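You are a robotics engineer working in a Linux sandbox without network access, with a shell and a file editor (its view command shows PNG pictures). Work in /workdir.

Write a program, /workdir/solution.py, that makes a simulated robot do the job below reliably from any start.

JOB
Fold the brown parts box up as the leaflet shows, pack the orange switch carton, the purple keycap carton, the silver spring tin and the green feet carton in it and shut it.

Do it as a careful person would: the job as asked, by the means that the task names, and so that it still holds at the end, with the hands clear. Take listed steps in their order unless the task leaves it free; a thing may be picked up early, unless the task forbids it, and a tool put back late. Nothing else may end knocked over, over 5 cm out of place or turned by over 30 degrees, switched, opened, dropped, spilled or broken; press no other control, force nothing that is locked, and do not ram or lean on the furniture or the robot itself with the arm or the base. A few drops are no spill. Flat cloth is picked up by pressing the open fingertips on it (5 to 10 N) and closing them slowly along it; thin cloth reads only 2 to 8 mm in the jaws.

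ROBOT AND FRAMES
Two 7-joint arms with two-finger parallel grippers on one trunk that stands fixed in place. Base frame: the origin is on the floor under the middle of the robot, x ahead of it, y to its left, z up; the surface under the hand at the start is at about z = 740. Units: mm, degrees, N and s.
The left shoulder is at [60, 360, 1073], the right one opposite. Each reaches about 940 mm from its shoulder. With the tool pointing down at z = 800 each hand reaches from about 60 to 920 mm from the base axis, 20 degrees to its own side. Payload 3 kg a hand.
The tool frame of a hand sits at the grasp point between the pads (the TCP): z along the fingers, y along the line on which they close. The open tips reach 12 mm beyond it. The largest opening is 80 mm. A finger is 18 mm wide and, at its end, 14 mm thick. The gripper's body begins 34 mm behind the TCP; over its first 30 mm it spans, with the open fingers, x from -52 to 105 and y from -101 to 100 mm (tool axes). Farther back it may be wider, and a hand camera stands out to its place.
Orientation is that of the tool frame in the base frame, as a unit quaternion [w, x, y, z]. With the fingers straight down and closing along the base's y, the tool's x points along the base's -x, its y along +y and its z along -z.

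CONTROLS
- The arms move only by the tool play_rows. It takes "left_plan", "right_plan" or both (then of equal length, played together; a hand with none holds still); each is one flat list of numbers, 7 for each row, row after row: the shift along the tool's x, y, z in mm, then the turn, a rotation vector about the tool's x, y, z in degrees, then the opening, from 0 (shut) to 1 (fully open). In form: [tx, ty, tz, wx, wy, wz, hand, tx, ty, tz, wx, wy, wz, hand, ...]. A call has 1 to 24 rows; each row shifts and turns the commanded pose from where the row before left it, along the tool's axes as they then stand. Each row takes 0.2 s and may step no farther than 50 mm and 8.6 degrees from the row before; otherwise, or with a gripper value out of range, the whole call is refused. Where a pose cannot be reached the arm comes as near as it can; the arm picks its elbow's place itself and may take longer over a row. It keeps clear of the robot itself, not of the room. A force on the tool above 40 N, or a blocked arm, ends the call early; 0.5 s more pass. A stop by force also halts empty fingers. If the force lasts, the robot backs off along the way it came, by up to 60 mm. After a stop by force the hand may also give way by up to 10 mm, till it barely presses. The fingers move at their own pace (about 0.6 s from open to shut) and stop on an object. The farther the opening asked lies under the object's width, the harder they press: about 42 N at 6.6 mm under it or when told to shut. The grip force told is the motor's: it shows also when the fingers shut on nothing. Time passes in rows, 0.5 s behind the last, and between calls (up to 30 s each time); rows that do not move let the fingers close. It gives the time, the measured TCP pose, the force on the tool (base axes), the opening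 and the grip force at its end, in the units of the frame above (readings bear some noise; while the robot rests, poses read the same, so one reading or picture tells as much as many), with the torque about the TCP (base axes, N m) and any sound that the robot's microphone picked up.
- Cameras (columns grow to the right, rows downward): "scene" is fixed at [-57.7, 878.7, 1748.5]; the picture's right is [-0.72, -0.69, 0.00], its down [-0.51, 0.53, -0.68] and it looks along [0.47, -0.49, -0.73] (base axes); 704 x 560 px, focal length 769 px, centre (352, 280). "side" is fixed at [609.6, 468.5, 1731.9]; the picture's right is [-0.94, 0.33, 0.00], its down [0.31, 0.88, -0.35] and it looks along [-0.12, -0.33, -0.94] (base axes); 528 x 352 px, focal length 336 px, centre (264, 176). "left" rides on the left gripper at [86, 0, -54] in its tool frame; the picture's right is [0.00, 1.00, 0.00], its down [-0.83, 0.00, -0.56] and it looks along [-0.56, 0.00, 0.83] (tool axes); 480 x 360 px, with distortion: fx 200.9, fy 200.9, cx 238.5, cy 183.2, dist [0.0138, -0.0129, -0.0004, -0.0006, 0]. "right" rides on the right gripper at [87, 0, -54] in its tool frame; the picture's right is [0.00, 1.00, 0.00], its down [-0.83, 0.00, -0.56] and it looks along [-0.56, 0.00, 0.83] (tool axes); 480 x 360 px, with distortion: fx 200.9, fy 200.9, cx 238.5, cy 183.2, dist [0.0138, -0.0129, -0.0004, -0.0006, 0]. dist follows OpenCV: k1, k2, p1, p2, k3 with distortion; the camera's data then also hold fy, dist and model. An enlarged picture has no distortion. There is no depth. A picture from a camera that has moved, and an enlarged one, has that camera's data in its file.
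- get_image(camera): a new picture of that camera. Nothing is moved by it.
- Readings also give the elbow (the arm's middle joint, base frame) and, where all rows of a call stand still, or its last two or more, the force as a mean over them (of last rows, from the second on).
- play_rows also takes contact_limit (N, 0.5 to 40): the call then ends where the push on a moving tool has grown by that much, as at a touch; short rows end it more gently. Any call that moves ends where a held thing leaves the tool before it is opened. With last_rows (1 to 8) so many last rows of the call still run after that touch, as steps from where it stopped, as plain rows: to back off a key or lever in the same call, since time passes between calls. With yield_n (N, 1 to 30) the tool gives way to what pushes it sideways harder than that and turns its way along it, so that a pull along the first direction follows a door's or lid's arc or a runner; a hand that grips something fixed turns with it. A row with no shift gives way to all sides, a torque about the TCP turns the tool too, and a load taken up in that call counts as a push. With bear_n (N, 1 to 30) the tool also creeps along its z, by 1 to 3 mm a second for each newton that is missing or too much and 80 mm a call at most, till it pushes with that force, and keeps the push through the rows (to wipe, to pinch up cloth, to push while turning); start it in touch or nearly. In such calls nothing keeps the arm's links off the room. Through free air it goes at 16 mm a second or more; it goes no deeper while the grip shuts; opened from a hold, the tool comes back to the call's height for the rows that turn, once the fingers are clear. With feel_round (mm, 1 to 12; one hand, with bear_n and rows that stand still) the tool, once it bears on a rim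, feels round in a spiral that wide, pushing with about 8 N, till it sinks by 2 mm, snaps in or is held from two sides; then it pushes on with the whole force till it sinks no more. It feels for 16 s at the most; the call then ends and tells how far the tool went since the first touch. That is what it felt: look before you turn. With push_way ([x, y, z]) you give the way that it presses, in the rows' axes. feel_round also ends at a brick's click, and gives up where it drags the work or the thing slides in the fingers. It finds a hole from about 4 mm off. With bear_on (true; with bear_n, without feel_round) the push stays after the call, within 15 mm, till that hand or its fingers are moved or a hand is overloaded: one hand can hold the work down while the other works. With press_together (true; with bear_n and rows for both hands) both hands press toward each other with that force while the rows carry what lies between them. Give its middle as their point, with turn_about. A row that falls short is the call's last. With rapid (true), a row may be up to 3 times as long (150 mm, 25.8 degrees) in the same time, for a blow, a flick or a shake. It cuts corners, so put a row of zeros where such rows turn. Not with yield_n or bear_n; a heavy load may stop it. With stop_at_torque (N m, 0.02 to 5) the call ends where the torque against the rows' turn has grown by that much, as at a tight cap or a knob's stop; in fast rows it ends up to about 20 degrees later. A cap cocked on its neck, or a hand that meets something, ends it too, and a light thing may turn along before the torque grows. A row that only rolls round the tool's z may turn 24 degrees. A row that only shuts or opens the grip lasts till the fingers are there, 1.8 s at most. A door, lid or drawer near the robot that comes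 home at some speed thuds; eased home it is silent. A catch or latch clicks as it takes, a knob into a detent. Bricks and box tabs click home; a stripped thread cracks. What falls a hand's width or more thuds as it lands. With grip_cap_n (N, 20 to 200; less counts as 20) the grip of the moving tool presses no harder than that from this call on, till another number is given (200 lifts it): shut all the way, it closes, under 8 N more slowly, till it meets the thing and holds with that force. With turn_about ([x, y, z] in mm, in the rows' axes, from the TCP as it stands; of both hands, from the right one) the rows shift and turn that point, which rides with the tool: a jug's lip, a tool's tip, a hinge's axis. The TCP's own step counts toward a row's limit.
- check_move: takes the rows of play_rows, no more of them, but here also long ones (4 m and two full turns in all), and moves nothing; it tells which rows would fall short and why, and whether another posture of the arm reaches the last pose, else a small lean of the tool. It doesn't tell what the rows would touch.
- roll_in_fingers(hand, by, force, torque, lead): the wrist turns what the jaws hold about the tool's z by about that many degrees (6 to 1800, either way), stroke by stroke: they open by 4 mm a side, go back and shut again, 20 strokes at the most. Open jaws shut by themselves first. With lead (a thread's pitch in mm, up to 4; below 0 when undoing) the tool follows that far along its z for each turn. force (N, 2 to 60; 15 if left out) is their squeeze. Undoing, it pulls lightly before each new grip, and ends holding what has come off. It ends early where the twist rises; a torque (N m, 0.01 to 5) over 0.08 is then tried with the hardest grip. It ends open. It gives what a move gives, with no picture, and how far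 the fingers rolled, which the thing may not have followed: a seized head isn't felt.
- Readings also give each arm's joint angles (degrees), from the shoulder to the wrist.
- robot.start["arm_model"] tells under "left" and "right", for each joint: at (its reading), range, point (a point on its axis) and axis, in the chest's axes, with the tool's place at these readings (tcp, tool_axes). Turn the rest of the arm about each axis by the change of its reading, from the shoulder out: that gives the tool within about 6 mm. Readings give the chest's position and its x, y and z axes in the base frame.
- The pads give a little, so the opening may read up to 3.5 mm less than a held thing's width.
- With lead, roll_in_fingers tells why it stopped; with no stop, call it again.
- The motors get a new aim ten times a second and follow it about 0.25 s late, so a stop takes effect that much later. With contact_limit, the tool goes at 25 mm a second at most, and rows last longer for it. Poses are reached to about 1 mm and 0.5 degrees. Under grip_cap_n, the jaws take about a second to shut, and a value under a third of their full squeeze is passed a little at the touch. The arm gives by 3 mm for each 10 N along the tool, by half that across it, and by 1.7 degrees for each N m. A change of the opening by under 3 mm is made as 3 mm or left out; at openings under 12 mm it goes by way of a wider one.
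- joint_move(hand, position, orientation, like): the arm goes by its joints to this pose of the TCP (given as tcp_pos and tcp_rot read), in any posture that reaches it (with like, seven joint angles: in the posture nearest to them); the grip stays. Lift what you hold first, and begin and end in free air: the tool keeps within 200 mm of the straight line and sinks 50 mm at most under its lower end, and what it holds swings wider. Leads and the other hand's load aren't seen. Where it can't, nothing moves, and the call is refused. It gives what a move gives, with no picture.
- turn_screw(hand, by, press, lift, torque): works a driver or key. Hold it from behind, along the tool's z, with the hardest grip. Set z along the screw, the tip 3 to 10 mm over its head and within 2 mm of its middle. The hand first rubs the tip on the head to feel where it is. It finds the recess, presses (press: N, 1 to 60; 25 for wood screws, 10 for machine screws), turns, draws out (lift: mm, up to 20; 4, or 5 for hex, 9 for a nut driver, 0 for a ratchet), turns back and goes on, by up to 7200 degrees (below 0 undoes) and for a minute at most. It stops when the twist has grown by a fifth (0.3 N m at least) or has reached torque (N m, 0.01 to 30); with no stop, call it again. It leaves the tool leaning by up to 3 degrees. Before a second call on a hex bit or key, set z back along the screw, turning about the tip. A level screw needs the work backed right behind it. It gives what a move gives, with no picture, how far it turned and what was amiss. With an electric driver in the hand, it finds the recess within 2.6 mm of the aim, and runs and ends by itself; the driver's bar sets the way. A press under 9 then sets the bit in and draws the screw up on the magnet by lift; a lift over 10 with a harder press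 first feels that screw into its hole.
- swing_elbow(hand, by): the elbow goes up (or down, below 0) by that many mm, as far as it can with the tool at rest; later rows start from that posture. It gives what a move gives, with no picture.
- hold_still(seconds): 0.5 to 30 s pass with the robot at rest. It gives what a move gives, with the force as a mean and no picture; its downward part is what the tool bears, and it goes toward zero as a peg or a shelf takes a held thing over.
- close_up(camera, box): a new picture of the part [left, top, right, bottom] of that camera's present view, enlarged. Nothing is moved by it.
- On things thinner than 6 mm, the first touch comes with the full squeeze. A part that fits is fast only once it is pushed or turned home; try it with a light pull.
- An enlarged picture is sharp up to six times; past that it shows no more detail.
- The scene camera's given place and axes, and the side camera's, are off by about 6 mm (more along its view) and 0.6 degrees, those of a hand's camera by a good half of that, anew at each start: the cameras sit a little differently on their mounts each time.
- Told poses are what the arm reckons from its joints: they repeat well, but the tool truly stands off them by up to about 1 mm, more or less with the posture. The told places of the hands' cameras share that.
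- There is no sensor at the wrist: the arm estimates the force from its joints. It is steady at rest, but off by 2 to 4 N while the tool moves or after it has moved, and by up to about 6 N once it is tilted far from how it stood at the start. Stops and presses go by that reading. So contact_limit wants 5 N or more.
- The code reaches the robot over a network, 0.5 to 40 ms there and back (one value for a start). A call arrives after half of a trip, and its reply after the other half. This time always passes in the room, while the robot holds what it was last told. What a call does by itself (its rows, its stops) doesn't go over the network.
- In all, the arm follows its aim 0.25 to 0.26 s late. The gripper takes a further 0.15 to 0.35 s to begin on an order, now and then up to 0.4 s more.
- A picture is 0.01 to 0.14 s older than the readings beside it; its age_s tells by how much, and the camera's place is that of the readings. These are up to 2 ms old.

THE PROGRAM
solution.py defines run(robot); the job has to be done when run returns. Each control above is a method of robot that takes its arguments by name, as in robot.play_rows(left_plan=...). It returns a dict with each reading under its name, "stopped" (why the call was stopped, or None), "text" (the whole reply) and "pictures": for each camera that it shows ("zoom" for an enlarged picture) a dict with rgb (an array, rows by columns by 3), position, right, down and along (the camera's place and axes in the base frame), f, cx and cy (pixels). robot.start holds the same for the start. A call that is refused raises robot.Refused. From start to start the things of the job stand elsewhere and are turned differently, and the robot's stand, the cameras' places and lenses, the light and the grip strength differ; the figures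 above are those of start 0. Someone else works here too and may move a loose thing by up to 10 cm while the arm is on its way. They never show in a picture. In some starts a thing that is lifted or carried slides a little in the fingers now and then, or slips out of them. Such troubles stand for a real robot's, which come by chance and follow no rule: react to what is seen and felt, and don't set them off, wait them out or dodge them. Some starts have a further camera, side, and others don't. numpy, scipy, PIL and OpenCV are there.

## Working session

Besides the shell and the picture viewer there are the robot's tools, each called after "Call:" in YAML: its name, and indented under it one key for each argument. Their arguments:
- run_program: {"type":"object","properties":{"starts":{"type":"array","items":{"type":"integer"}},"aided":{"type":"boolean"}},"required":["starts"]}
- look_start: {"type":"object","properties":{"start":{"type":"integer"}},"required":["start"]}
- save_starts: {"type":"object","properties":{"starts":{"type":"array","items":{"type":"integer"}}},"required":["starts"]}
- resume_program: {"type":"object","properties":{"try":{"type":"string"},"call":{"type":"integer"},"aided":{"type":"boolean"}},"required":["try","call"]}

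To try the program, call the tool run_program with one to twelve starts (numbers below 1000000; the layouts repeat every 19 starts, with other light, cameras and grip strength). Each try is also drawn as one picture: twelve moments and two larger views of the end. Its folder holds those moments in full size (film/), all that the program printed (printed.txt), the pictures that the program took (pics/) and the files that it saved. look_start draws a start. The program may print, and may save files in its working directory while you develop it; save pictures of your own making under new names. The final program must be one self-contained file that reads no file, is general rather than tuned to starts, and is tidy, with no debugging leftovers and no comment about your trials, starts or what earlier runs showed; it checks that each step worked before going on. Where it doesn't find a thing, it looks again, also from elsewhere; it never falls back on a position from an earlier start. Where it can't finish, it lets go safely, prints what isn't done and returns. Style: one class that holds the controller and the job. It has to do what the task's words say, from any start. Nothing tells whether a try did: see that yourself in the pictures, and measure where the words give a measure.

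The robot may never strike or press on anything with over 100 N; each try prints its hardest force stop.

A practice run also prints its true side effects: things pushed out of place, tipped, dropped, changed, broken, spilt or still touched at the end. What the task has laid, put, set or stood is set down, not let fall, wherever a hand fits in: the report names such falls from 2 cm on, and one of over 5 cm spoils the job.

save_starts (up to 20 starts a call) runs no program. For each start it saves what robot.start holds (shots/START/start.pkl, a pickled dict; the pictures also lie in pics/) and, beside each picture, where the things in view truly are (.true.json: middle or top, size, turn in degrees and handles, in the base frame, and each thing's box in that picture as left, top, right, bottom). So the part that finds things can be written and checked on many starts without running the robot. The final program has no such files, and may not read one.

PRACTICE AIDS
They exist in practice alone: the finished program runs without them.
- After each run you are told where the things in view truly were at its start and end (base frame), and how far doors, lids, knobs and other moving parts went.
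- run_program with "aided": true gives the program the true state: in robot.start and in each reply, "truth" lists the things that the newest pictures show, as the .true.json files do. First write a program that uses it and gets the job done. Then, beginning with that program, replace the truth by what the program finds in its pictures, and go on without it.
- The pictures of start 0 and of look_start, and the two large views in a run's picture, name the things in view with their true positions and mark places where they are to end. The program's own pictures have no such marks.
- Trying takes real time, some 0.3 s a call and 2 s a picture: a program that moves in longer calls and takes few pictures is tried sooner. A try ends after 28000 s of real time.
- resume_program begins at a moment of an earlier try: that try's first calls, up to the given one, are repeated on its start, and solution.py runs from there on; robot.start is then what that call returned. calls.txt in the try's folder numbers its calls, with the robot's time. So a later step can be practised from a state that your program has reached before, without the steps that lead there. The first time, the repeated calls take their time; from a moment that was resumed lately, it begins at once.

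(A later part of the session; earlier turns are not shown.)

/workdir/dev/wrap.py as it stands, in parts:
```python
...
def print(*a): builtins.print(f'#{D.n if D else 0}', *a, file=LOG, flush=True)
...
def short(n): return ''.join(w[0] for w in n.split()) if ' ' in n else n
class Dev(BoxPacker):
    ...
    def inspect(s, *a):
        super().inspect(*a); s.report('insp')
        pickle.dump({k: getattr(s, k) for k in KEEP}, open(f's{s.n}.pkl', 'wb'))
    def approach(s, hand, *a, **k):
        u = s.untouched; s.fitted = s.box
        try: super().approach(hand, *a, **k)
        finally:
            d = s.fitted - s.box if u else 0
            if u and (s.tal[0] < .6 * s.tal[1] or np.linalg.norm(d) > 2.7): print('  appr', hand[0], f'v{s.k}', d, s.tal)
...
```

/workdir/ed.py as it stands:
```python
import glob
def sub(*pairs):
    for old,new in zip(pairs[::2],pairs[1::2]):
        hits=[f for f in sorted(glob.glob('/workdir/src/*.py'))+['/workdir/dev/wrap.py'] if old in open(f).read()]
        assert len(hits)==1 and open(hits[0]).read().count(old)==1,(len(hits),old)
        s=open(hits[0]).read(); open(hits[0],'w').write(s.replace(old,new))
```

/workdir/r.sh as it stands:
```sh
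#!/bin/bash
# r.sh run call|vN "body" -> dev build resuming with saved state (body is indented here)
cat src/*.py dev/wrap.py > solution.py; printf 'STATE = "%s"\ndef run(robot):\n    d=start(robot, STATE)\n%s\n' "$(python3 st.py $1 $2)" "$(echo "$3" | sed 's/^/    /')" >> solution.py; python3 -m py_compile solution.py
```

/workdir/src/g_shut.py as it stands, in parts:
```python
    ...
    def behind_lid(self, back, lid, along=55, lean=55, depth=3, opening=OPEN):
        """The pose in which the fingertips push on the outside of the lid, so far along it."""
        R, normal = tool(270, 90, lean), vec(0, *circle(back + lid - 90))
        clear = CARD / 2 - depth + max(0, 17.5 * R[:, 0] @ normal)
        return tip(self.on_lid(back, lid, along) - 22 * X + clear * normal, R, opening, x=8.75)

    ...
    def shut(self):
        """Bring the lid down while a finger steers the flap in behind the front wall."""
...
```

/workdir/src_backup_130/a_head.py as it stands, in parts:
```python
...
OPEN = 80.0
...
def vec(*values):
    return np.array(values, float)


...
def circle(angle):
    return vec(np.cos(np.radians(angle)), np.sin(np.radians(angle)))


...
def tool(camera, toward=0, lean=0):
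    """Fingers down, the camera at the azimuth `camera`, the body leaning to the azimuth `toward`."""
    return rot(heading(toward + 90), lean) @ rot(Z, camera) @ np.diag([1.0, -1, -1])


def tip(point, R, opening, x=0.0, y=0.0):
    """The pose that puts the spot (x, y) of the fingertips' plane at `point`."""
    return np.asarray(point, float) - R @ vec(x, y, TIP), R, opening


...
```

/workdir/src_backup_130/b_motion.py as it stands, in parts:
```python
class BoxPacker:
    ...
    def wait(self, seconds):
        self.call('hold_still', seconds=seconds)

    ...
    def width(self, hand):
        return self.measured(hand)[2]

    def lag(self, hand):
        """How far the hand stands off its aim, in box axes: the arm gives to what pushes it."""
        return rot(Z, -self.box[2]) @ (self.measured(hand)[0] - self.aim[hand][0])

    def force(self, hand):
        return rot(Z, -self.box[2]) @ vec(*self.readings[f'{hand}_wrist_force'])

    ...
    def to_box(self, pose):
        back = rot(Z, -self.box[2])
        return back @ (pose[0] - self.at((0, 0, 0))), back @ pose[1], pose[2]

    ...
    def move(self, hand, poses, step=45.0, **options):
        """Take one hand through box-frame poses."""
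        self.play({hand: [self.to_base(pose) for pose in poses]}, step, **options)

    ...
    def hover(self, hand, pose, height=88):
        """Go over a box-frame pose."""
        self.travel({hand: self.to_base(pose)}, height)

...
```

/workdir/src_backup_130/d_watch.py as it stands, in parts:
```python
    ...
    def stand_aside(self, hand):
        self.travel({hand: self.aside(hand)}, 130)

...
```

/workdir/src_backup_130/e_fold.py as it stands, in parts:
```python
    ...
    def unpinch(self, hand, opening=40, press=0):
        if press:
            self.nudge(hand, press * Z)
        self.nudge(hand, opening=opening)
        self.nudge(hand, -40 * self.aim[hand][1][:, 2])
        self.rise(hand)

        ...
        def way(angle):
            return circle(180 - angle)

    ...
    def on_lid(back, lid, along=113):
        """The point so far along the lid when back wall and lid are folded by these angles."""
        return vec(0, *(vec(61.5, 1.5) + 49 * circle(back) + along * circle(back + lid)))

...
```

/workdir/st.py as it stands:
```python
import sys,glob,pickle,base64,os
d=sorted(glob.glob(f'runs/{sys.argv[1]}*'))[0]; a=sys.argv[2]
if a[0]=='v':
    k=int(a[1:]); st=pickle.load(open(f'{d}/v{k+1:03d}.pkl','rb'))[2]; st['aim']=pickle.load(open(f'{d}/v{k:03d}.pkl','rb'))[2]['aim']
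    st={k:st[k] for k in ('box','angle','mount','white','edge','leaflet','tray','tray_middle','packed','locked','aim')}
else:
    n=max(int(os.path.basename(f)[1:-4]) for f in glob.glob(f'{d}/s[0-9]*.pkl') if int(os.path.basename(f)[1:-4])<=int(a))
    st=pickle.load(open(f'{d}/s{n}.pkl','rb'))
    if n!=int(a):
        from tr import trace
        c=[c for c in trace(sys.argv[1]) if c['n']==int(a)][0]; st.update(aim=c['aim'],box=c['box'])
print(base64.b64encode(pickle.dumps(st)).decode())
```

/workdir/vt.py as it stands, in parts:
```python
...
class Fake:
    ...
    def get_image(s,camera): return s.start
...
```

```bash
cd /workdir; cat runs/130_start6005/log.txt | tail -32 | cut -c1-220
```

```text
#30   lift l rs 90 60 35
#64 v12 ras [488,190,45]  rs=82
#81 v16 stbip [488,200,-89] 
#126 v20 rtls [489,201,-89]  ls=82
#161 v24 ftlei [488,201,-89]  lfe=85 lbe=86
#196 v28 ftrei [490,202,-88]  rfe=84 rbe=86
#212 v32 stfw [489,202,-88]  fw=0/29
#229 HEARD click, click
#245 v36 ltfw [489,203,-87]  fw=29/90 wt=83 iw=-0/99 ls=89
#262 v40 stbip [501,152,-25]  fw=90 iw=97
#281 v44 ftbw [499,153,-24]  bw=-0/43
#304 v48 ftf [499,154,-24]  bw=43/17 lf=58
#321 v52 stbip [455,181,-89]  bw=16
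#366 v56 rtllw [456,182,-90]  llw=90
#410 v60 rtrlw [455,180,-89]  rlw=91
#427 v64 stbip [501,152,-25] 
#443 v68 stt [501,152,-25]  wt=90 iw=90
#542 MOVED green  [ 532. -116.  753.] [ 477. -103.  753.] -8.0 0
#542   part gre v99 NONE [ 56.  -11.6   4.1  -0.2] 
#542 pack the green feet carton: the green feet carton has moved
#610 v114 stbip [495,130,-24]  bw=21/49 lid=52 lf=24/11
#627 v118 stbip [500,153,-25]  bw=21/49
#635 KEY [('stops so far', '1, the hardest at 48 N')]
#635 shut the lid: stopped in row 10 (left hand): the force on the tool passed its limit at 48 N (the readings are from after the stop); the commanded pose is now the measured one
#647 v120 stbip [499,153,-24]  bw=21/48 lf=24/8 llw=90/77 rlw=91/115
#657 shut the lid: stopped in row 10 (left hand): the force on the tool passed its limit at 49 N (the readings are from after the stop); the commanded pose is now the measured one
#669 v124 stbip [499,153,-24]  bw=21/48 lf=24/10 llw=90/79 rlw=90/116
#679 shut the lid: stopped in row 10 (left hand): the force on the tool passed its limit at 51 N (the readings are from after the stop); the commanded pose is now the measured one
#691 v128 stbip [499,153,-23]  bw=21/48 lf=24/10 llw=90/80 rlw=90/116
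#701 shut the lid: stopped in row 10 (left hand): the force on the tool passed its limit at 48 N (the readings are from after the stop); the commanded pose is now the measured one
#713 v132 stbip [498,152,-23]  bw=21/48 lf=24/7 rlw=90/117
#715 Stopped: could not shut the lid. Not done: shut the lid.
```

```bash
cd /workdir; cat tr.py; python3 tr.py 130_start6005 590 640 | cut -c1-200
```

```text
"""tr.py run_dir_prefix from to : per-call trace"""
import sys,glob,pickle,numpy as np
from scipy.spatial.transform import Rotation as Rot
np.set_printoptions(precision=1,suppress=True,linewidth=200)
def trace(p):
    f=open(sorted(glob.glob(f'runs/{p}*'))[0]+'/trace.pkl','rb'); out=[]
    while True:
        try: out.append(pickle.load(f))
        except EOFError: return out
def line(c):
    r=c['reply']; s=f"#{c['n']} {c['who'][0]}"
    if c['control']!='play_rows': s+=' '+c['control']
    b=c['box'] if c['box'] is not None else np.zeros(3); B=Rot.from_euler('z',-b[2],degrees=True).as_matrix()
    for h in('left','right'):
        if h+'_plan' in c['args'] and c['control']=='play_rows':
            p,R,o=c['aim'][h]; t=B@(p+12*R[:,2]-[b[0],b[1],740])
            s+=f" {h[0]}{len(c['args'][h+'_plan'])//7} {t.round()} lag{B@(np.array(r[h+'_tcp_pos'])-p)} w{r[h+'_gripper_width']} F{(B@np.array(r[h+'_wrist_force'])).round()}"
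    for k in r:
        if k in('stopped','heard') and r[k] or 'reach' in k: s+=f' {k}:{str(r[k])[:70]}'
    import re
    return re.sub(r'\.(?=[ \]])','',re.sub(' +',' ',s)).replace('[ ','[').replace(' ]',']')
if __name__=='__main__':
    for c in trace(sys.argv[1]):
        if int(sys.argv[2])<=c['n']<=int(sys.argv[3]) and c['control']!='get_image':
            print(line(c))
            if len(sys.argv)>4: print(c['text'])
#590 raise_lid l1 [-22 27 81] lag[-0.2 1 0.5] w31.7 F[4 2 4]
#591 raise_lid r13 [97 -134 106] lag[0.6 -0 -0.8] w79.6 F[-1 -1 -1]
#592 shut r11 [52 -126 154] lag[0.2 -0.2 -0.5] w55.7 F[-1 1 0]
#593 shut l2 [-22 22 76] lag[0.5 1.4 1.4] w80.0 F[4 2 5]
#594 shut r8 [52 -44 107] lag[0.4 0.6 -0] w55.7 F[-0 -1 0]
#595 shut r14 [52 -14 86] lag[-0.1 -0.8 -0.9] w55.9 F[2 -2 0]
#596 shut l6 [-22 19 71] lag[0.7 5.2 4.2] w80.0 F[-1 9 15] r6 [52 -17 76] lag[0.5 -1 0.3] w56.4 F[1 -7 2]
#597 shut l2 [-22 17 67] lag[0.7 6.1 6.9] w80.0 F[-1 9 23]
#598 shut r20 [52 -136 154] lag[0.2 -0.3 -0.7] w55.7 F[-1 2 1]
#599 shut l2 [-22 16 62] lag[0.3 0.4 0.1] w80.0 F[5 -0 4]
#600 shut l1 [-22 15 59] lag[0.4 0.6 0.4] w80.0 F[1 1 4]
#601 shut l1 [-22 14 56] lag[0.7 0.6 2.8] w80.0 F[1 1 8]
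#602 shut l1 [-22 14 54] lag[0.8 0.9 4] w80.0 F[-0 1 15]
#603 wait hold_still
#604 shut l10 [-22 14 74] lag[-0 1 -1] w80.0 F[4 1 0]
#605 rise l2 [-22 14 120] lag[-0.6 1.4 -1.6] w80.0 F[3 1 -1]
#606 look l23 [-78 215 218] lag[0.1 1.5 -1.6] w80.0 F[0 -1 0] r23 [78 -125 218] lag[-0.3 0 -1] w79.6 F[1 1 1]
#609 take_posture joint_move
#610 take_posture joint_move
#611 stand_aside l5 [-228 398 218] lag[1.3 -0.9 0] w80.0 F[0 -1 -1]
#612 hover r11 [0 -58 76] lag[0.1 0.7 0.6] w47.6 F[0 1 0]
#615 pinch r3 [0 -58 27] lag[-0.5 0.3 0] w47.6 F[-1 1 0]
#616 pinch r1 [0 -58 27] lag[0.4 0 -0.2] w9.4 F[-1 1 -0]
#617 slide r24 [-4 -43 30] lag[-0.8 0.9 -0.5] w9.4 F[-0 1 -0]
#618 slide r7 [-5 -38 30] lag[-0.8 0.5 0] w9.4 F[-0 0 -1]
#619 unpinch r1 [-0 -58 27] lag[-1.6 1.2 0.7] w9.4 F[-0 1 0]
#620 unpinch r1 [-0 -58 27] lag[-1.6 1.2 -0.4] w40.5 F[-1 1 1]
#621 unpinch r1 [-0 -58 67] lag[-1.5 0.9 -0.5] w40.5 F[-1 -0 -1]
#622 rise r1 [-0 -58 76] lag[-1.2 1.1 -0.5] w40.5 F[-0 0 0]
#623 look l12 [-79 214 218] lag[0 0.4 0.4] w80.0 F[2 -2 -1] r12 [79 -124 218] lag[-1 1.6 0.1] w80.0 F[-1 1 -0]
#626 take_posture joint_move
#627 take_posture joint_move
#628 hover r8 [97 -55 122] lag[0.2 0 0] w80.0 F[-1 2 -1]
#629 raise_lid r4 [97 -55 60] lag[0.4 0.3 0.4] w80.0 F[-0 -0 0]
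#630 raise_lid r7 [97 -55 51] lag[0.6 1.3 7] w79.8 F[1 -1 17]
#631 hover l24 [-24 174 194] lag[0.1 1.1 0] w31.5 F[3 1 -1]
#632 hover l1 [-22 173 193] lag[0.1 0.8 -0.1] w31.5 F[4 1 -1]
#633 raise_lid l3 [-22 173 100] lag[-0.1 0.3 0.7] w31.5 F[4 2 -2]
#634 raise_lid l8 [-22 93 100] lag[-0.6 0.7 -0] w31.5 F[4 0 0]
#635 raise_lid l11 [-22 27 81] lag[1.4 17.2 20.7] w31.5 F[3 4 3] stopped:stopped in row 10 (left hand): the force on the tool passed its limit 
#636 let_go l1 [-21 44 102] lag[-0 0.1 0.2] w45.3 F[3 3 0]
#637 let_go l2 [-21 44 117] lag[0 -0.1 -1.1] w45.5 F[4 2 -1]
#638 let_go l7 [-21 44 187] lag[-0.7 0.1 -1.6] w45.5 F[5 1 -1]
#639 let_go r1 [97 -55 51] lag[1.6 0.7 7.3] w79.8 F[1 -1 4]
#640 let_go r2 [97 -55 66] lag[2 0.6 6.1] w80.0 F[-1 -1 1]
```

```bash
cd /workdir
cat > tmp/body.py <<'EOF'
def shot(n):
    T = {x['name'].replace('brown parts box ', ''): x for c in ('scene', 'left', 'right') for x in d.robot.get_image(camera=c).get('truth', [])}
    b = T.get('brown parts box', {})
    print('PEEK', n, d.to_box((vec(*b['centre']), np.eye(3), 0))[0][:2], b.get('yaw'), b.get('tilt'), *[f"{short(n)}={T[n]['now']:.1f}" for n in ('back wall', 'lid', 'lid flap', 'left lid wing', 'right lid wing') if n in T], d.force('left'), d.force('right'), d.lag('left'))
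d.untouched = False
shot(d.angle['back wall'].round())
def on_wall(z, y=-61):
    return tip((97, y, z), tool(270, 270, 45), OPEN, x=8.75)
def bite(back, lid, flap, opening=0, off=0):
    return tip(d.on_lid(back, lid, 112) - 45 * X + (24 + off) * vec(0, *circle(flap)), tool(180, 90, 90 - flap), opening)
a = d.angle; st = a['back wall'], a['lid'], min(125, a['back wall'] + a['lid'] + a['lid flap'])
d.stand_aside('left')
d.approach('right', on_wall(62), 130)
d.move('right', [on_wall(62), on_wall(54)], 20)
d.move('right', [on_wall(44.5)], 1.5)
d.hover('left', bite(*st, OPEN, 70), 230)
d.move('left', [bite(*st, OPEN, off) for off in (70, 0)], 20)
d.move('left', [bite(*st)]); shot(d.width('left'))
d.move('left', [bite(*x) for x in np.linspace(st, (2, 0, 108), 16)[1:]]); shot('open')
d.wait(8)
d.move('left', [bite(*x) for x in np.linspace((2, 0, 108), (16, 10, 86), 7)[1:]])
d.unpinch('left')
d.move('right', [on_wall(56), on_wall(58, -105), on_wall(100, -140)], 10); shot('free')
before = dict(d.angle); d.angle.update({'back wall': 20, 'lid': 15, 'lid flap': 60})
d.inspect(before); print({short(k): round(v) for k, v in d.angle.items() if 'lid' in k or k == 'back wall'})
EOF
./r.sh 130_start6005 627 "$(cat tmp/body.py)"
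```

```text
(no output)
```

Call:
resume_program:
  try: "130_start6005"
  call: 627
  aided: true

```text
start 6005: the program ran to its end; ended at 1069 s after 31 calls; force stops 0; side effects: none; picture: runs/135_start6005/film.png
truly, at the start (base frame, mm): brown parts box middle [487.0, 187.0, 741.0], turned 44.0 degrees; orange switch carton middle [433.0, -98.0, 754.0], turned -7.0 degrees; brown parts box inside top [486.0, 189.0, 743.0], turned 44.0 degrees; purple keycap carton middle [514.0, -190.0, 753.0], turned -14.0 degrees; silver spring tin middle [415.0, -172.0, 753.0], turned -10.0 degrees; green feet carton middle [532.0, -116.0, 753.0], turned -4.0 degrees; blue order tray middle [471.0, -144.0, 746.0], turned -10.0 degrees; brown parts box right side middle [574.0, 272.0, 741.0], turned to 0.0 degrees (shut 90.0, open 0.0); brown parts box back wall middle [427.0, 249.0, 741.0], turned to -0.0 degrees (shut 90.0, open 0.0); brown parts box right back ear middle [514.0, 333.0, 741.0], turned to 0.0 degrees (shut 90.0, open 0.0); brown parts box front wall middle [547.0, 126.0, 741.0], turned to -0.0 degrees (shut 90.0, open 0.0); brown parts box right front ear middle [635.0, 209.0, 741.0], turned to -0.0 degrees (shut 90.0, open 0.0); brown parts box wall top middle [567.0, 106.0, 741.0], turned to -0.0 degrees (shut 90.0, open 0.0); brown parts box inner wall middle [586.0, 86.0, 741.0], turned to -0.0 degrees (shut 90.0, open 0.0); brown parts box left front ear middle [461.0, 40.0, 741.0], turned to -0.0 degrees (shut 90.0, open 0.0); brown parts box lid middle [371.0, 308.0, 741.0], turned to -0.0 degrees (shut 90.0, open 0.0)
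truly, at the end (base frame, mm): brown parts box middle [499.0, 152.0, 741.0], turned -25.0 degrees; orange switch carton middle [512.0, 178.0, 753.0], turned 154.0 degrees; brown parts box inside top [499.0, 154.0, 743.0], turned -25.0 degrees; purple keycap carton middle [491.0, 136.0, 752.0], turned -24.0 degrees; silver spring tin middle [556.0, 127.0, 752.0], turned -10.0 degrees; green feet carton middle [441.0, 183.0, 752.0], turned -116.0 degrees; brown parts box lid flap middle [588.0, 344.0, 824.0], turned to 57.6 degrees (shut 90.0, open 0.0); brown parts box left lid wing middle [480.0, 331.0, 795.0], turned to 90.1 degrees (shut 90.0, open 0.0); brown parts box wall top middle [474.0, 99.0, 791.0], turned to 87.8 degrees (shut 90.0, open 0.0); brown parts box lid middle [566.0, 297.0, 778.0], turned to 15.0 degrees (shut 90.0, open 0.0); brown parts box front wall middle [473.0, 96.0, 766.0], turned to 89.4 degrees (shut 90.0, open 0.0); brown parts box inner wall middle [476.0, 103.0, 767.0], turned to 91.3 degrees (shut 90.0, open 0.0); brown parts box right side middle [587.0, 112.0, 766.0], turned to 89.1 degrees (shut 90.0, open 0.0); brown parts box right lid wing middle [647.0, 254.0, 795.0], turned to 91.0 degrees (shut 90.0, open 0.0); brown parts box left back ear middle [461.0, 236.0, 766.0], turned to 85.9 degrees (shut 90.0, open 0.0); brown parts box back wall middle [535.0, 230.0, 747.0], turned to 12.2 degrees (shut 90.0, open 0.0)
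truly, parts that move: brown parts box right side turns from 90 (shut) to 0 (open) degrees: 0 at the start, 0 to 89.2 on the way, 89.1 at the end; brown parts box back wall turns from 90 (shut) to 0 (open) degrees: -0 at the start, -0 to 90.5 on the way, 12.2 at the end; brown parts box right back ear turns from 90 (shut) to 0 (open) degrees: 0 at the start, 0 to 90 on the way, 86.3 at the end; brown parts box front wall turns from 90 (shut) to 0 (open) degrees: -0 at the start, -0 to 90.1 on the way, 89.4 at the end; brown parts box right front ear turns from 90 (shut) to 0 (open) degrees: -0 at the start, -0 to 89.6 on the way, 89.6 at the end; brown parts box wall top turns from 90 (shut) to 0 (open) degrees: -0 at the start, -0 to 89.6 on the way, 87.8 at the end; brown parts box inner wall turns from 90 (shut) to 0 (open) degrees: -0 at the start, -0 to 91.8 on the way, 91.3 at the end; brown parts box left front ear turns from 90 (shut) to 0 (open) degrees: -0 at the start, -0 to -0 on the way, -0 at the end
```

```bash
cd /workdir; cat runs/135_start6005/log.txt | cut -c1-200
```

```text
#0 PEEK 49.0 [ 0.  -1.4] -25.0 0 bw=50.6 lid=51.0 lf=23.7 llw=90.1 rlw=91.0 [ 1.5 -1.8 -0.8] [-0.7  0.7  0. ] [-0.2  0.1  0.4]
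#7 PEEK 2.8 [ 0.  -1.4] -25.0 0 lid=53.0 lf=14.9 llw=90.1 rlw=91.0 [-0.4 -0.3 -0.3] [ 1.  -0.7 17.3] [-0.2  0.1 -0.3]
#8 PEEK open [ 0.  -1.4] -25.0 0 bw=-0.0 lid=3.3 lf=104.4 llw=90.1 rlw=91.0 [-1.7  0.8  2.4] [ 1.  -0.2 17.3] [-0.6  0.7 -0.9]
#14 PEEK free [ 0.  -1.4] -25.0 0 bw=12.2 lid=15.0 lf=57.6 llw=90.1 rlw=91.0 [ 2.8  0.6 -0.9] [ 0.3  0.5 -0.4] [ 0.5 -0.3 -0.5]
#19 v2 insp [499,154,-25]  fw=89 wt=88 iw=91 bw=12 lid=15 lf=58 lbe=86 llw=90 rs=89 rlw=91
#19 {'bw': 12, 'lid': 16, 'lf': 58, 'llw': 91, 'rlw': 94}
```

```bash
cd /workdir; cat >> tmp/body.py <<'EOF'
mv = d.move
def move(hand, poses, *a, **k):
    mv(hand, poses, *a, **k)
    if sys._getframe(1).f_code.co_name in ('shut', 'raise_lid'): shot((sys._getframe(1).f_code.co_name, hand[0]))
d.move = move
with suppress(Setback): d.shut()
EOF
./r.sh 130_start6005 627 "$(cat tmp/body.py)"
```

```text
(no output)
```

Call:
resume_program:
  try: "130_start6005"
  call: 627
  aided: true

```text
start 6005: the program ran to its end; ended at 1088 s after 50 calls; force stops 1, the hardest at 48 N; side effects: parts box roll is still touched; parts box lid is still touched; picture: runs/136_start6005/film.png
truly, at the start (base frame, mm): brown parts box middle [487.0, 187.0, 741.0], turned 44.0 degrees; orange switch carton middle [433.0, -98.0, 754.0], turned -7.0 degrees; brown parts box inside top [486.0, 189.0, 743.0], turned 44.0 degrees; purple keycap carton middle [514.0, -190.0, 753.0], turned -14.0 degrees; silver spring tin middle [415.0, -172.0, 753.0], turned -10.0 degrees; green feet carton middle [532.0, -116.0, 753.0], turned -4.0 degrees; blue order tray middle [471.0, -144.0, 746.0], turned -10.0 degrees; brown parts box right side middle [574.0, 272.0, 741.0], turned to 0.0 degrees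 (shut 90.0, open 0.0); brown parts box back wall middle [427.0, 249.0, 741.0], turned to -0.0 degrees (shut 90.0, open 0.0); brown parts box right back ear middle [514.0, 333.0, 741.0], turned to 0.0 degrees (shut 90.0, open 0.0); brown parts box front wall middle [547.0, 126.0, 741.0], turned to -0.0 degrees (shut 90.0, open 0.0); brown parts box right front ear middle [635.0, 209.0, 741.0], turned to -0.0 degrees (shut 90.0, open 0.0); brown parts box wall top middle [567.0, 106.0, 741.0], turned to -0.0 degrees (shut 90.0, open 0.0); brown parts box inner wall middle [586.0, 86.0, 741.0], turned to -0.0 degrees (shut 90.0, open 0.0); brown parts box left front ear middle [461.0, 40.0, 741.0], turned to -0.0 degrees (shut 90.0, open 0.0); brown parts box lid middle [371.0, 308.0, 741.0], turned to -0.0 degrees (shut 90.0, open 0.0)
truly, at the end (base frame, mm): brown parts box middle [499.0, 151.0, 741.0], turned -25.0 degrees; orange switch carton middle [511.0, 177.0, 753.0], turned 155.0 degrees; brown parts box inside top [499.0, 153.0, 743.0], turned -25.0 degrees; purple keycap carton middle [491.0, 135.0, 752.0], turned -24.0 degrees; silver spring tin middle [556.0, 126.0, 752.0], turned -10.0 degrees; green feet carton middle [441.0, 181.0, 752.0], turned -115.0 degrees; brown parts box lid middle [522.0, 202.0, 832.0], turned to 61.8 degrees (shut 90.0, open 0.0); brown parts box lid flap middle [501.0, 157.0, 880.0], turned to 58.2 degrees (shut 90.0, open 0.0); brown parts box right side middle [587.0, 111.0, 766.0], turned to 89.3 degrees (shut 90.0, open 0.0); brown parts box left lid wing middle [431.0, 225.0, 825.0], turned to 90.6 degrees (shut 90.0, open 0.0); brown parts box back wall middle [529.0, 219.0, 763.0], turned to 60.3 degrees (shut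 90.0, open 0.0); brown parts box left back ear middle [460.0, 234.0, 766.0], turned to 88.1 degrees (shut 90.0, open 0.0); brown parts box wall top middle [474.0, 98.0, 791.0], turned to 88.2 degrees (shut 90.0, open 0.0); brown parts box right lid wing middle [598.0, 149.0, 825.0], turned to 91.1 degrees (shut 90.0, open 0.0); brown parts box front wall middle [473.0, 95.0, 766.0], turned to 89.4 degrees (shut 90.0, open 0.0); brown parts box right back ear middle [586.0, 176.0, 766.0], turned to 88.4 degrees (shut 90.0, open 0.0)
truly, parts that move: brown parts box right side turns from 90 (shut) to 0 (open) degrees: 0 at the start, 0 to 89.3 on the way, 89.3 at the end; brown parts box back wall turns from 90 (shut) to 0 (open) degrees: -0 at the start, -0 to 60.3 on the way, 60.3 at the end; brown parts box right back ear turns from 90 (shut) to 0 (open) degrees: 0 at the start, 0 to 88.4 on the way, 88.4 at the end; brown parts box front wall turns from 90 (shut) to 0 (open) degrees: -0 at the start, -0 to 90.4 on the way, 89.4 at the end; brown parts box right front ear turns from 90 (shut) to 0 (open) degrees: -0 at the start, -0 to -0 on the way, -0 at the end; brown parts box wall top turns from 90 (shut) to 0 (open) degrees: -0 at the start, -0 to 88.2 on the way, 88.2 at the end; brown parts box inner wall turns from 90 (shut) to 0 (open) degrees: -0 at the start, -0 to 91.5 on the way, 91.1 at the end; brown parts box left front ear turns from 90 (shut) to 0 (open) degrees: -0 at the start, -0 to -0 on the way, -0 at the end
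```

```bash
cd /workdir; cat runs/136_start6005/log.txt | cut -c1-200 | tail -n +6 | sed 's/llw=[0-9.]* //; s/rlw=[0-9.]* //'
```

```text
#19 {'bw': 10, 'lid': 19, 'lf': 55, 'llw': 91, 'rlw': 93}
#21 PEEK ('raise_lid', 'r') [ 0.4 -2. ] -25.0 0 bw=12.2 lf=58.2 [ 0.9 -1.1 -0.8] [-0.2 -0.3  1.1] [-0.2  0.6  0. ]
#22 PEEK ('raise_lid', 'r') [ 0.4 -2. ] -25.0 0 bw=12.2 lf=58.2 [ 0.8 -1.  -0.9] [ 1.7 -1.6 17.4] [-0.2  0.5  0.1]
#24 PEEK ('raise_lid', 'l') [ 0.4 -2. ] -25.0 0 bw=12.2 lid=15.1 lf=58.2 [ 5.1  0.4 -1. ] [ 1.4 -1.2 18.4] [0.4 0.3 0.3]
#25 PEEK ('raise_lid', 'l') [ 0.4 -2. ] -25.0 0 bw=12.2 lid=15.1 lf=58.2 [3.4 1.  0.1] [ 0.5 -0.6 17. ] [-0.2  0.5 -0.2]
#26 KEY [('stops so far', '1, the hardest at 48 N')]
```

```bash
cd /workdir; cat st.py; tail -5 runs/135_start6005/calls.txt | cut -c1-100; ls runs/135_start6005/*.pkl
```

```text
import sys,glob,pickle,base64,os
d=sorted(glob.glob(f'runs/{sys.argv[1]}*'))[0]; a=sys.argv[2]
if a[0]=='v':
    k=int(a[1:]); st=pickle.load(open(f'{d}/v{k+1:03d}.pkl','rb'))[2]; st['aim']=pickle.load(open(f'{d}/v{k:03d}.pkl','rb'))[2]['aim']
    st={k:st[k] for k in ('box','angle','mount','white','edge','leaflet','tray','tray_middle','packed','locked','aim')}
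else:
    n=max(int(os.path.basename(f)[1:-4]) for f in glob.glob(f'{d}/s[0-9]*.pkl') if int(os.path.basename(f)[1:-4])<=int(a))
    st=pickle.load(open(f'{d}/s{n}.pkl','rb'))
    if n!=int(a):
        from tr import trace
        c=[c for c in trace(sys.argv[1]) if c['n']==int(a)][0]; st.update(aim=c['aim'],box=c['box'])
print(base64.b64encode(pickle.dumps(st)).decode())
654 1063.1 s play_rows
655 1063.1 s get_image
656 1063.1 s get_image
657 1067.9 s joint_move
658 1068.6 s joint_move
runs/135_start6005/s19.pkl
runs/135_start6005/trace.pkl
runs/135_start6005/v001.pkl
runs/135_start6005/v002.pkl
```

```bash
cd /workdir; cat > tmp/e2.py <<'EOF'
from ed import sub
sub("""        stations = np.array([(0, 0, 92, 45), (30, 10, 92, 50), (55, 14, 92, 55), (78, 16, 80, 55),
                             (88, 24, 62, 55), (89, 40, 55, 55), (89, 52, 55, 55)])
""", """        stations = np.array([(0, 0, 92, 45), (30, 10, 92, 50), (48, 18, 72, 55), (62, 22, 48, 55), (76, 25, 28, 55),
                             (89, 27, 22, 55), (89, 40, 36, 55), (89, 52, 55, 55)])
""")
sub("""        self.move('left', [self.behind_lid(*station, depth=2, opening=32) for station in way], 12)
        self.move('left', [self.behind_lid(*way[-1], depth=2)] * 6)
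""", """        for station in way:
            self.move('left', [self.behind_lid(*station, depth=2, opening=32)], 12)
            if sum(station[:2]) == 116: self.wait(10)
        self.move('left', [self.behind_lid(*way[-1], depth=2)] * 6)
""")
EOF
cp src/g_shut.py tmp/g_shut_134.py; PYTHONPATH=$PYTHONPATH:. python3 tmp/e2.py
cat > tmp/body.py <<'EOF'
def shot(n):
    T = {x['name'].replace('brown parts box ', ''): x for c in ('scene', 'left') for x in d.robot.get_image(camera=c).get('truth', [])}
    b = T.get('brown parts box', {})
    print(n, d.to_box((vec(*b['centre']), np.eye(3), 0))[0][:2], b.get('tilt'), *[f"{short(n)}={T[n]['now']:.1f}" for n in ('back wall', 'lid', 'lid flap') if n in T], d.force('left').round(), d.lag('left'))
d.untouched = False
mv = d.move
def move(hand, poses, *a, **k):
    mv(hand, poses, *a, **k)
    f = sys._getframe(1)
    if f.f_code.co_name == 'shut' or f.f_code.co_name == 'raise_lid' and 'station' in f.f_locals and (sum(f.f_locals['station'][:2]) % 10 > 5 or sum(f.f_locals['station'][:2]) > 115): shot(f.f_code.co_name[0] + hand[0] + (str(np.round(f.f_locals['station'][:3])) if 'station' in f.f_locals else ''))
d.move = move
try: d.shut()
except Setback as e: print(e); shot('end')
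EOF
./r.sh 135_start6005 19 "$(cat tmp/body.py)"
```

```text
(no output)
```

Call:
resume_program:
  try: "135_start6005"
  call: 658
  aided: true

```text
start 6005: the program ran to its end; ended at 1148 s after 98 calls; force stops 0; side effects: none; picture: runs/137_start6005/film.png
truly, at the start (base frame, mm): brown parts box middle [487.0, 187.0, 741.0], turned 44.0 degrees; orange switch carton middle [433.0, -98.0, 754.0], turned -7.0 degrees; brown parts box inside top [486.0, 189.0, 743.0], turned 44.0 degrees; purple keycap carton middle [514.0, -190.0, 753.0], turned -14.0 degrees; silver spring tin middle [415.0, -172.0, 753.0], turned -10.0 degrees; green feet carton middle [532.0, -116.0, 753.0], turned -4.0 degrees; blue order tray middle [471.0, -144.0, 746.0], turned -10.0 degrees; brown parts box right side middle [574.0, 272.0, 741.0], turned to 0.0 degrees (shut 90.0, open 0.0); brown parts box back wall middle [427.0, 249.0, 741.0], turned to -0.0 degrees (shut 90.0, open 0.0); brown parts box right back ear middle [514.0, 333.0, 741.0], turned to 0.0 degrees (shut 90.0, open 0.0); brown parts box front wall middle [547.0, 126.0, 741.0], turned to -0.0 degrees (shut 90.0, open 0.0); brown parts box right front ear middle [635.0, 209.0, 741.0], turned to -0.0 degrees (shut 90.0, open 0.0); brown parts box wall top middle [567.0, 106.0, 741.0], turned to -0.0 degrees (shut 90.0, open 0.0); brown parts box inner wall middle [586.0, 86.0, 741.0], turned to -0.0 degrees (shut 90.0, open 0.0); brown parts box left front ear middle [461.0, 40.0, 741.0], turned to -0.0 degrees (shut 90.0, open 0.0); brown parts box lid middle [371.0, 308.0, 741.0], turned to -0.0 degrees (shut 90.0, open 0.0)
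truly, at the end (base frame, mm): brown parts box middle [499.0, 154.0, 741.0], turned -24.0 degrees; orange switch carton middle [511.0, 179.0, 753.0], turned 155.0 degrees; brown parts box inside top [500.0, 155.0, 743.0], turned -24.0 degrees; purple keycap carton middle [491.0, 136.0, 752.0], turned -23.0 degrees; silver spring tin middle [557.0, 129.0, 752.0], turned -9.0 degrees; green feet carton middle [440.0, 182.0, 752.0], turned -114.0 degrees; brown parts box lid middle [502.0, 160.0, 789.0], turned to 94.3 degrees (shut 90.0, open 0.0); brown parts box back wall middle [524.0, 211.0, 766.0], turned to 87.5 degrees (shut 90.0, open 0.0); brown parts box wall top middle [475.0, 100.0, 791.0], turned to 88.2 degrees (shut 90.0, open 0.0); brown parts box left back ear middle [459.0, 235.0, 766.0], turned to 89.4 degrees (shut 90.0, open 0.0); brown parts box left lid wing middle [416.0, 195.0, 771.0], turned to 89.2 degrees (shut 90.0, open 0.0); brown parts box lid flap middle [479.0, 108.0, 767.0], turned to 85.4 degrees (shut 90.0, open 0.0); brown parts box left side middle [410.0, 193.0, 766.0], turned to 89.6 degrees (shut 90.0, open 0.0); brown parts box inner wall middle [477.0, 104.0, 767.0], turned to 91.0 degrees (shut 90.0, open 0.0); brown parts box front wall middle [474.0, 97.0, 766.0], turned to 89.4 degrees (shut 90.0, open 0.0); brown parts box right back ear middle [586.0, 179.0, 766.0], turned to 89.4 degrees (shut 90.0, open 0.0)
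truly, parts that move: brown parts box right side turns from 90 (shut) to 0 (open) degrees: 0 at the start, 0 to 89.2 on the way, 89.1 at the end; brown parts box back wall turns from 90 (shut) to 0 (open) degrees: -0 at the start, -0 to 90.5 on the way, 87.5 at the end; brown parts box right back ear turns from 90 (shut) to 0 (open) degrees: 0 at the start, 0 to 89.8 on the way, 89.4 at the end; brown parts box front wall turns from 90 (shut) to 0 (open) degrees: -0 at the start, -0 to 90.1 on the way, 89.4 at the end; brown parts box right front ear turns from 90 (shut) to 0 (open) degrees: -0 at the start, -0 to 89.7 on the way, 89.6 at the end; brown parts box wall top turns from 90 (shut) to 0 (open) degrees: -0 at the start, -0 to 88.2 on the way, 88.2 at the end; brown parts box inner wall turns from 90 (shut) to 0 (open) degrees: -0 at the start, -0 to 91.5 on the way, 91 at the end; brown parts box left front ear turns from 90 (shut) to 0 (open) degrees: -0 at the start, -0 to -0 on the way, -0 at the end
```

```bash
cd /workdir; cat runs/137_start6005/log.txt | cut -c1-200
```

```text
#8 rl[27.  9. 92.] [ 0.4 -0.9] 0 bw=19.0 lid=22.4 lf=57.6 [ 5.  1. -1.] [-0.  -0.8  0.4]
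#10 rl[34. 12. 87.] [ 0.4 -0.9] 0 bw=25.5 lid=26.2 lf=57.6 [ 4.  1. -1.] [ 0.4 -0.4  0.4]
#12 rl[41. 15. 80.] [ 0.4 -0.9] 0 bw=31.8 lid=30.4 lf=57.6 [ 3.  1. -1.] [-0.2 -0.1  0.2]
#14 rl[48. 18. 72.] [ 0.4 -0.9] 0 bw=38.3 lid=34.5 lf=57.6 [ 4.  2. -1.] [0.1 0.2 0.4]
#16 rl[56. 20. 59.] [ 0.4 -0.9] 0 bw=45.6 lid=38.6 lf=57.6 [ 4.  1. -1.] [-0.2  0.1  1. ]
#18 rl[64. 22. 46.] [ 0.4 -0.9] 0 bw=53.9 lid=42.2 lf=57.6 [ 4.  1. -2.] [-0.6 -0.5  0.9]
#20 rl[72. 24. 34.] [-0.5 -1.3] 0 bw=62.7 lid=45.1 lf=57.6 [ 4.  3. -0.] [-0.2 -0.3  0.8]
#22 rl[80. 26. 26.] [-0.5 -1.3] 0 bw=68.9 lid=52.7 lf=57.6 [4. 3. 0.] [0.1 0.5 0.9]
#24 rl[89. 27. 22.] [-0.5 -1.3] 0 bw=74.6 lid=57.8 lf=57.6 [ 2.  5. 10.] [0.  2.3 4.9]
#26 rl[89. 32. 27.] [-0.1 -2.3] 0 bw=81.3 lid=56.4 [5. 1. 3.] [0.2 0.  1.4]
#27 rl[89. 37. 33.] [-0.1 -2.3] 0 bw=88.4 lid=41.7 lf=57.6 [ 4.  3. -0.] [-0.2 -0.2  0.8]
#28 rl[89. 42. 39.] [-0.1 -2.3] 0 bw=90.3 lid=41.1 lf=57.6 [ 4.  3. -1.] [ 0.4 -0.2  0.1]
#29 rl[89. 47. 47.] [-0.1 -2.3] 0 bw=90.5 lid=43.9 lf=57.6 [ 4.  1. -0.] [0.4 0.2 1.4]
#30 rl[89. 52. 55.] [-0.1 -2.3] 0 bw=90.5 lid=50.8 lf=57.6 [ 5.  1. -1.] [-0.1 -0.2  0. ]
#31 rl[89. 52. 55.] [-0.1 -2.3] 0 bw=87.8 lid=54.3 lf=57.6 [ 5.  1. -1.] [ 0.1 -0.   1.2]
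#32 rr[89. 52. 55.] [-0.1 -2.3] 0 bw=87.6 lid=54.4 lf=57.6 [ 5.  1. -1.] [0.3 0.  1.1]
#33 sr [-0.1 -2.3] 0 bw=87.6 lid=54.4 lf=57.6 [ 6.  0. -1.] [ 0.3 -0.1  1.1]
#34 sl [-0.1 -2.3] 0 bw=89.6 lid=61.3 lf=57.6 [5. 1. 1.] [ 0.3 -0.3  1.2]
#35 sr [-0.1 -2.3] 0 bw=89.2 lid=62.3 lf=57.6 [5. 1. 1.] [ 0.3 -0.1  0.8]
#36 sr [-0.1 -2.3] 0 bw=84.2 lid=69.1 lf=113.6 [5. 4. 0.] [0.4 1.1 1.1]
#38 sl [ 0.9 -1.8] 0 bw=86.1 lid=76.6 lf=112.6 [3. 4. 9.] [0.9 1.2 3.4]
#39 sr [-0.1 -2.3] 0 bw=86.1 lid=80.0 lf=93.7 [3. 2. 3.] [ 0.6 -0.2  1.4]
#40 sl [ 0.9 -1.8] 0 bw=86.8 lid=85.6 lf=91.9 [ 3. -1.  1.] [ 0.7 -0.7  1.2]
#41 sl [-0.5 -1.3] 0 bw=87.2 lid=89.6 lf=89.5 [5. 1. 3.] [0.2 0.1 0.9]
#42 sl [ 0.4 -0.9] 0 bw=87.4 lid=92.8 lf=86.8 [ 2. -0.  3.] [ 0.9 -0.4  1.1]
#43 sl [ 0.4 -0.9] 0 bw=87.5 lid=93.4 lf=86.2 [ 2. -0.  4.] [ 0.9 -0.1  2. ]
```

```bash
cd /workdir; cat > tmp/e2.py <<'EOF'
from ed import sub
sub("""(48, 18, 72, 55), (62, 22, 48, 55), (76, 25, 28, 55),
                             (89, 27, 22, 55), (89, 40, 36, 55), (89, 52, 55, 55)])
""", """(48, 18, 66, 55), (60, 22, 34, 55), (72, 24, 17, 55),
                             (89, 22, 17, 55), (89, 40, 36, 55), (89, 52, 55, 55)])
""")
sub("""            if sum(station[:2]) == 116: self.wait(10)
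""", "")
EOF
PYTHONPATH=$PYTHONPATH:. python3 tmp/e2.py; sed -i 's/ > 115/ > 95/' tmp/body.py
./r.sh 135_start6005 19 "$(cat tmp/body.py)"
```

```text
(no output)
```

Call:
resume_program:
  try: "135_start6005"
  call: 658
  aided: true

```text
start 6005: the program ran to its end; ended at 1138 s after 101 calls; force stops 0; side effects: none; picture: runs/138_start6005/film.png
truly, at the start (base frame, mm): brown parts box middle [487.0, 187.0, 741.0], turned 44.0 degrees; orange switch carton middle [433.0, -98.0, 754.0], turned -7.0 degrees; brown parts box inside top [486.0, 189.0, 743.0], turned 44.0 degrees; purple keycap carton middle [514.0, -190.0, 753.0], turned -14.0 degrees; silver spring tin middle [415.0, -172.0, 753.0], turned -10.0 degrees; green feet carton middle [532.0, -116.0, 753.0], turned -4.0 degrees; blue order tray middle [471.0, -144.0, 746.0], turned -10.0 degrees; brown parts box right side middle [574.0, 272.0, 741.0], turned to 0.0 degrees (shut 90.0, open 0.0); brown parts box back wall middle [427.0, 249.0, 741.0], turned to -0.0 degrees (shut 90.0, open 0.0); brown parts box right back ear middle [514.0, 333.0, 741.0], turned to 0.0 degrees (shut 90.0, open 0.0); brown parts box front wall middle [547.0, 126.0, 741.0], turned to -0.0 degrees (shut 90.0, open 0.0); brown parts box right front ear middle [635.0, 209.0, 741.0], turned to -0.0 degrees (shut 90.0, open 0.0); brown parts box wall top middle [567.0, 106.0, 741.0], turned to -0.0 degrees (shut 90.0, open 0.0); brown parts box inner wall middle [586.0, 86.0, 741.0], turned to -0.0 degrees (shut 90.0, open 0.0); brown parts box left front ear middle [461.0, 40.0, 741.0], turned to -0.0 degrees (shut 90.0, open 0.0); brown parts box lid middle [371.0, 308.0, 741.0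], turned to -0.0 degrees (shut 90.0, open 0.0)
truly, at the end (base frame, mm): brown parts box middle [498.0, 153.0, 741.0], turned -24.0 degrees; orange switch carton middle [511.0, 179.0, 753.0], turned 155.0 degrees; brown parts box inside top [499.0, 155.0, 743.0], turned -24.0 degrees; purple keycap carton middle [491.0, 136.0, 752.0], turned -23.0 degrees; silver spring tin middle [556.0, 129.0, 752.0], turned -9.0 degrees; green feet carton middle [440.0, 183.0, 752.0], turned -115.0 degrees; brown parts box lid middle [501.0, 160.0, 789.0], turned to 93.9 degrees (shut 90.0, open 0.0); brown parts box back wall middle [524.0, 211.0, 766.0], turned to 87.5 degrees (shut 90.0, open 0.0); brown parts box wall top middle [474.0, 100.0, 791.0], turned to 88.2 degrees (shut 90.0, open 0.0); brown parts box left back ear middle [459.0, 235.0, 766.0], turned to 89.4 degrees (shut 90.0, open 0.0); brown parts box left lid wing middle [416.0, 195.0, 771.0], turned to 89.7 degrees (shut 90.0, open 0.0); brown parts box lid flap middle [478.0, 107.0, 768.0], turned to 85.8 degrees (shut 90.0, open 0.0); brown parts box left side middle [410.0, 193.0, 766.0], turned to 89.5 degrees (shut 90.0, open 0.0); brown parts box inner wall middle [476.0, 103.0, 767.0], turned to 90.9 degrees (shut 90.0, open 0.0); brown parts box front wall middle [473.0, 97.0, 766.0], turned to 89.4 degrees (shut 90.0, open 0.0); brown parts box right back ear middle [585.0, 179.0, 766.0], turned to 89.4 degrees (shut 90.0, open 0.0)
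truly, parts that move: brown parts box right side turns from 90 (shut) to 0 (open) degrees: 0 at the start, 0 to 89.1 on the way, 89.1 at the end; brown parts box back wall turns from 90 (shut) to 0 (open) degrees: -0 at the start, -0 to 90.5 on the way, 87.5 at the end; brown parts box right back ear turns from 90 (shut) to 0 (open) degrees: 0 at the start, 0 to 90 on the way, 89.4 at the end; brown parts box front wall turns from 90 (shut) to 0 (open) degrees: -0 at the start, -0 to 90.1 on the way, 89.4 at the end; brown parts box right front ear turns from 90 (shut) to 0 (open) degrees: -0 at the start, -0 to 89.6 on the way, 89.6 at the end; brown parts box wall top turns from 90 (shut) to 0 (open) degrees: -0 at the start, -0 to 88.3 on the way, 88.2 at the end; brown parts box inner wall turns from 90 (shut) to 0 (open) degrees: -0 at the start, -0 to 91.3 on the way, 90.9 at the end; brown parts box left front ear turns from 90 (shut) to 0 (open) degrees: -0 at the start, -0 to -0 on the way, -0 at the end
```

```bash
cd /workdir; cat runs/138_start6005/log.txt | cut -c1-200;  ./r.sh 130_start6005 583 "$(cat tmp/body.py)"
```

```text
#8 rl[27.  9. 92.] [ 0.4 -0.9] 0 bw=19.0 lid=22.4 lf=57.6 [ 5.  1. -1.] [-0.  -0.8  0.4]
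#10 rl[34. 12. 86.] [ 0.4 -0.9] 0 bw=25.6 lid=26.2 lf=57.6 [ 5.  1. -0.] [ 0.1 -0.4  0.5]
#12 rl[41. 15. 76.] [ 0.4 -0.9] 0 bw=32.2 lid=30.4 lf=57.6 [ 4.  1. -1.] [-0.  -0.7  0.1]
#14 rl[48. 18. 66.] [ 0.4 -0.9] 0 bw=39.0 lid=34.4 lf=57.6 [ 4.  1. -0.] [-0.1 -0.7  1.1]
#16 rl[56. 20. 46.] [ 0.4 -0.9] 0 bw=47.4 lid=37.6 lf=57.6 [5. 1. 0.] [ 0.2 -0.2  0.9]
#18 rl[63. 23. 29.] [-0.5 -1.3] 0 bw=57.4 lid=39.4 lf=57.6 [ 3.  3. -0.] [-0.3 -0.4  0.3]
#20 rl[72. 24. 17.] [-0.5 -1.3] 0 bw=67.3 lid=41.7 lf=57.6 [ 4.  4. -1.] [-0.1  0.1  0.5]
#21 rl[78. 23. 17.] [-0.5 -1.3] 0 bw=72.4 lid=41.7 lf=57.6 [ 4.  4. -2.] [0.3 0.4 0.7]
#22 rl[83. 23. 17.] [-0.5 -1.3] 0 bw=77.8 lid=41.7 [4. 4. 0.] [0.1 0.3 1.1]
#23 rl[89. 22. 17.] [-0.5 -1.3] 0 bw=83.0 lid=41.8 [5. 3. 0.] [0.1 0.5 1.1]
#24 rl[89. 27. 22.] [-0.5 -1.3] 0 bw=85.4 lid=39.0 [ 4.  2. -1.] [-0.1  0.1  0.3]
#25 rl[89. 32. 28.] [-0.5 -1.3] 0 bw=87.2 lid=37.6 [ 4.  3. -2.] [ 0.1 -0.2  1. ]
#26 rl[89. 37. 33.] [-0.5 -1.3] 0 bw=89.9 lid=37.1 lf=57.6 [ 3.  2. -1.] [0.1 0.1 0.4]
#27 rl[89. 42. 39.] [-0.5 -1.3] 0 bw=90.5 lid=39.5 lf=57.6 [ 3.  3. -1.] [0.1 0.  0.6]
#28 rl[89. 47. 47.] [-0.5 -1.3] 0 bw=90.3 lid=44.3 lf=57.6 [ 4.  2. -1.] [0.6 0.1 1.3]
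#29 rl[89. 52. 55.] [-0.1 -2.3] 0 bw=90.5 lid=50.7 lf=57.6 [4. 2. 0.] [ 0.1 -0.2  0.4]
#30 rl[89. 52. 55.] [-0.5 -1.3] 0 bw=88.4 lid=54.0 lf=57.6 [5. 0. 3.] [ 0.6 -0.2  0.8]
#31 rr[89. 52. 55.] [-0.1 -2.3] 0 bw=87.9 lid=54.8 lf=57.6 [4. 1. 3.] [ 0.6 -0.1  0.6]
#32 sr [-0.1 -2.3] 0 bw=87.9 lid=54.7 lf=57.6 [4. 0. 3.] [0.4 0.2 0.4]
#33 sl [-0.1 -2.3] 0 bw=90.1 lid=61.0 lf=57.6 [3. 0. 2.] [ 0.7 -0.2  1.2]
#34 sr [-0.1 -2.3] 0 bw=89.9 lid=60.9 lf=57.6 [3. 0. 2.] [0.7 0.  1.3]
#35 sr [-0.5 -1.3] 0 bw=85.2 lid=67.5 lf=113.6 [3. 3. 1.] [0.5 1.1 1.3]
#37 sl [-0.5 -1.3] 0 bw=86.9 lid=75.3 lf=113.7 [ 2.  5. 10.] [0.8 1.8 3.8]
#38 sr [-0.1 -2.3] 0 bw=87.5 lid=77.9 lf=95.5 [4. 2. 4.] [1.1 0.  1.7]
#39 sl [-0.5 -1.3] 0 bw=86.8 lid=85.5 lf=92.0 [ 3. -1.  2.] [ 0.4 -0.4  1.4]
#40 sl [-0.5 -1.3] 0 bw=87.2 lid=89.5 lf=89.6 [3. 1. 2.] [ 0.5 -0.1  0.8]
#41 sl [-0.5 -1.3] 0 bw=87.7 lid=92.0 lf=87.7 [ 3. -0.  4.] [ 0.5 -0.1  1.5]
#42 sl [-0.5 -1.3] 0 bw=87.5 lid=93.0 lf=86.7 [ 3. -1.  6.] [0.5 0.3 2.2]
```

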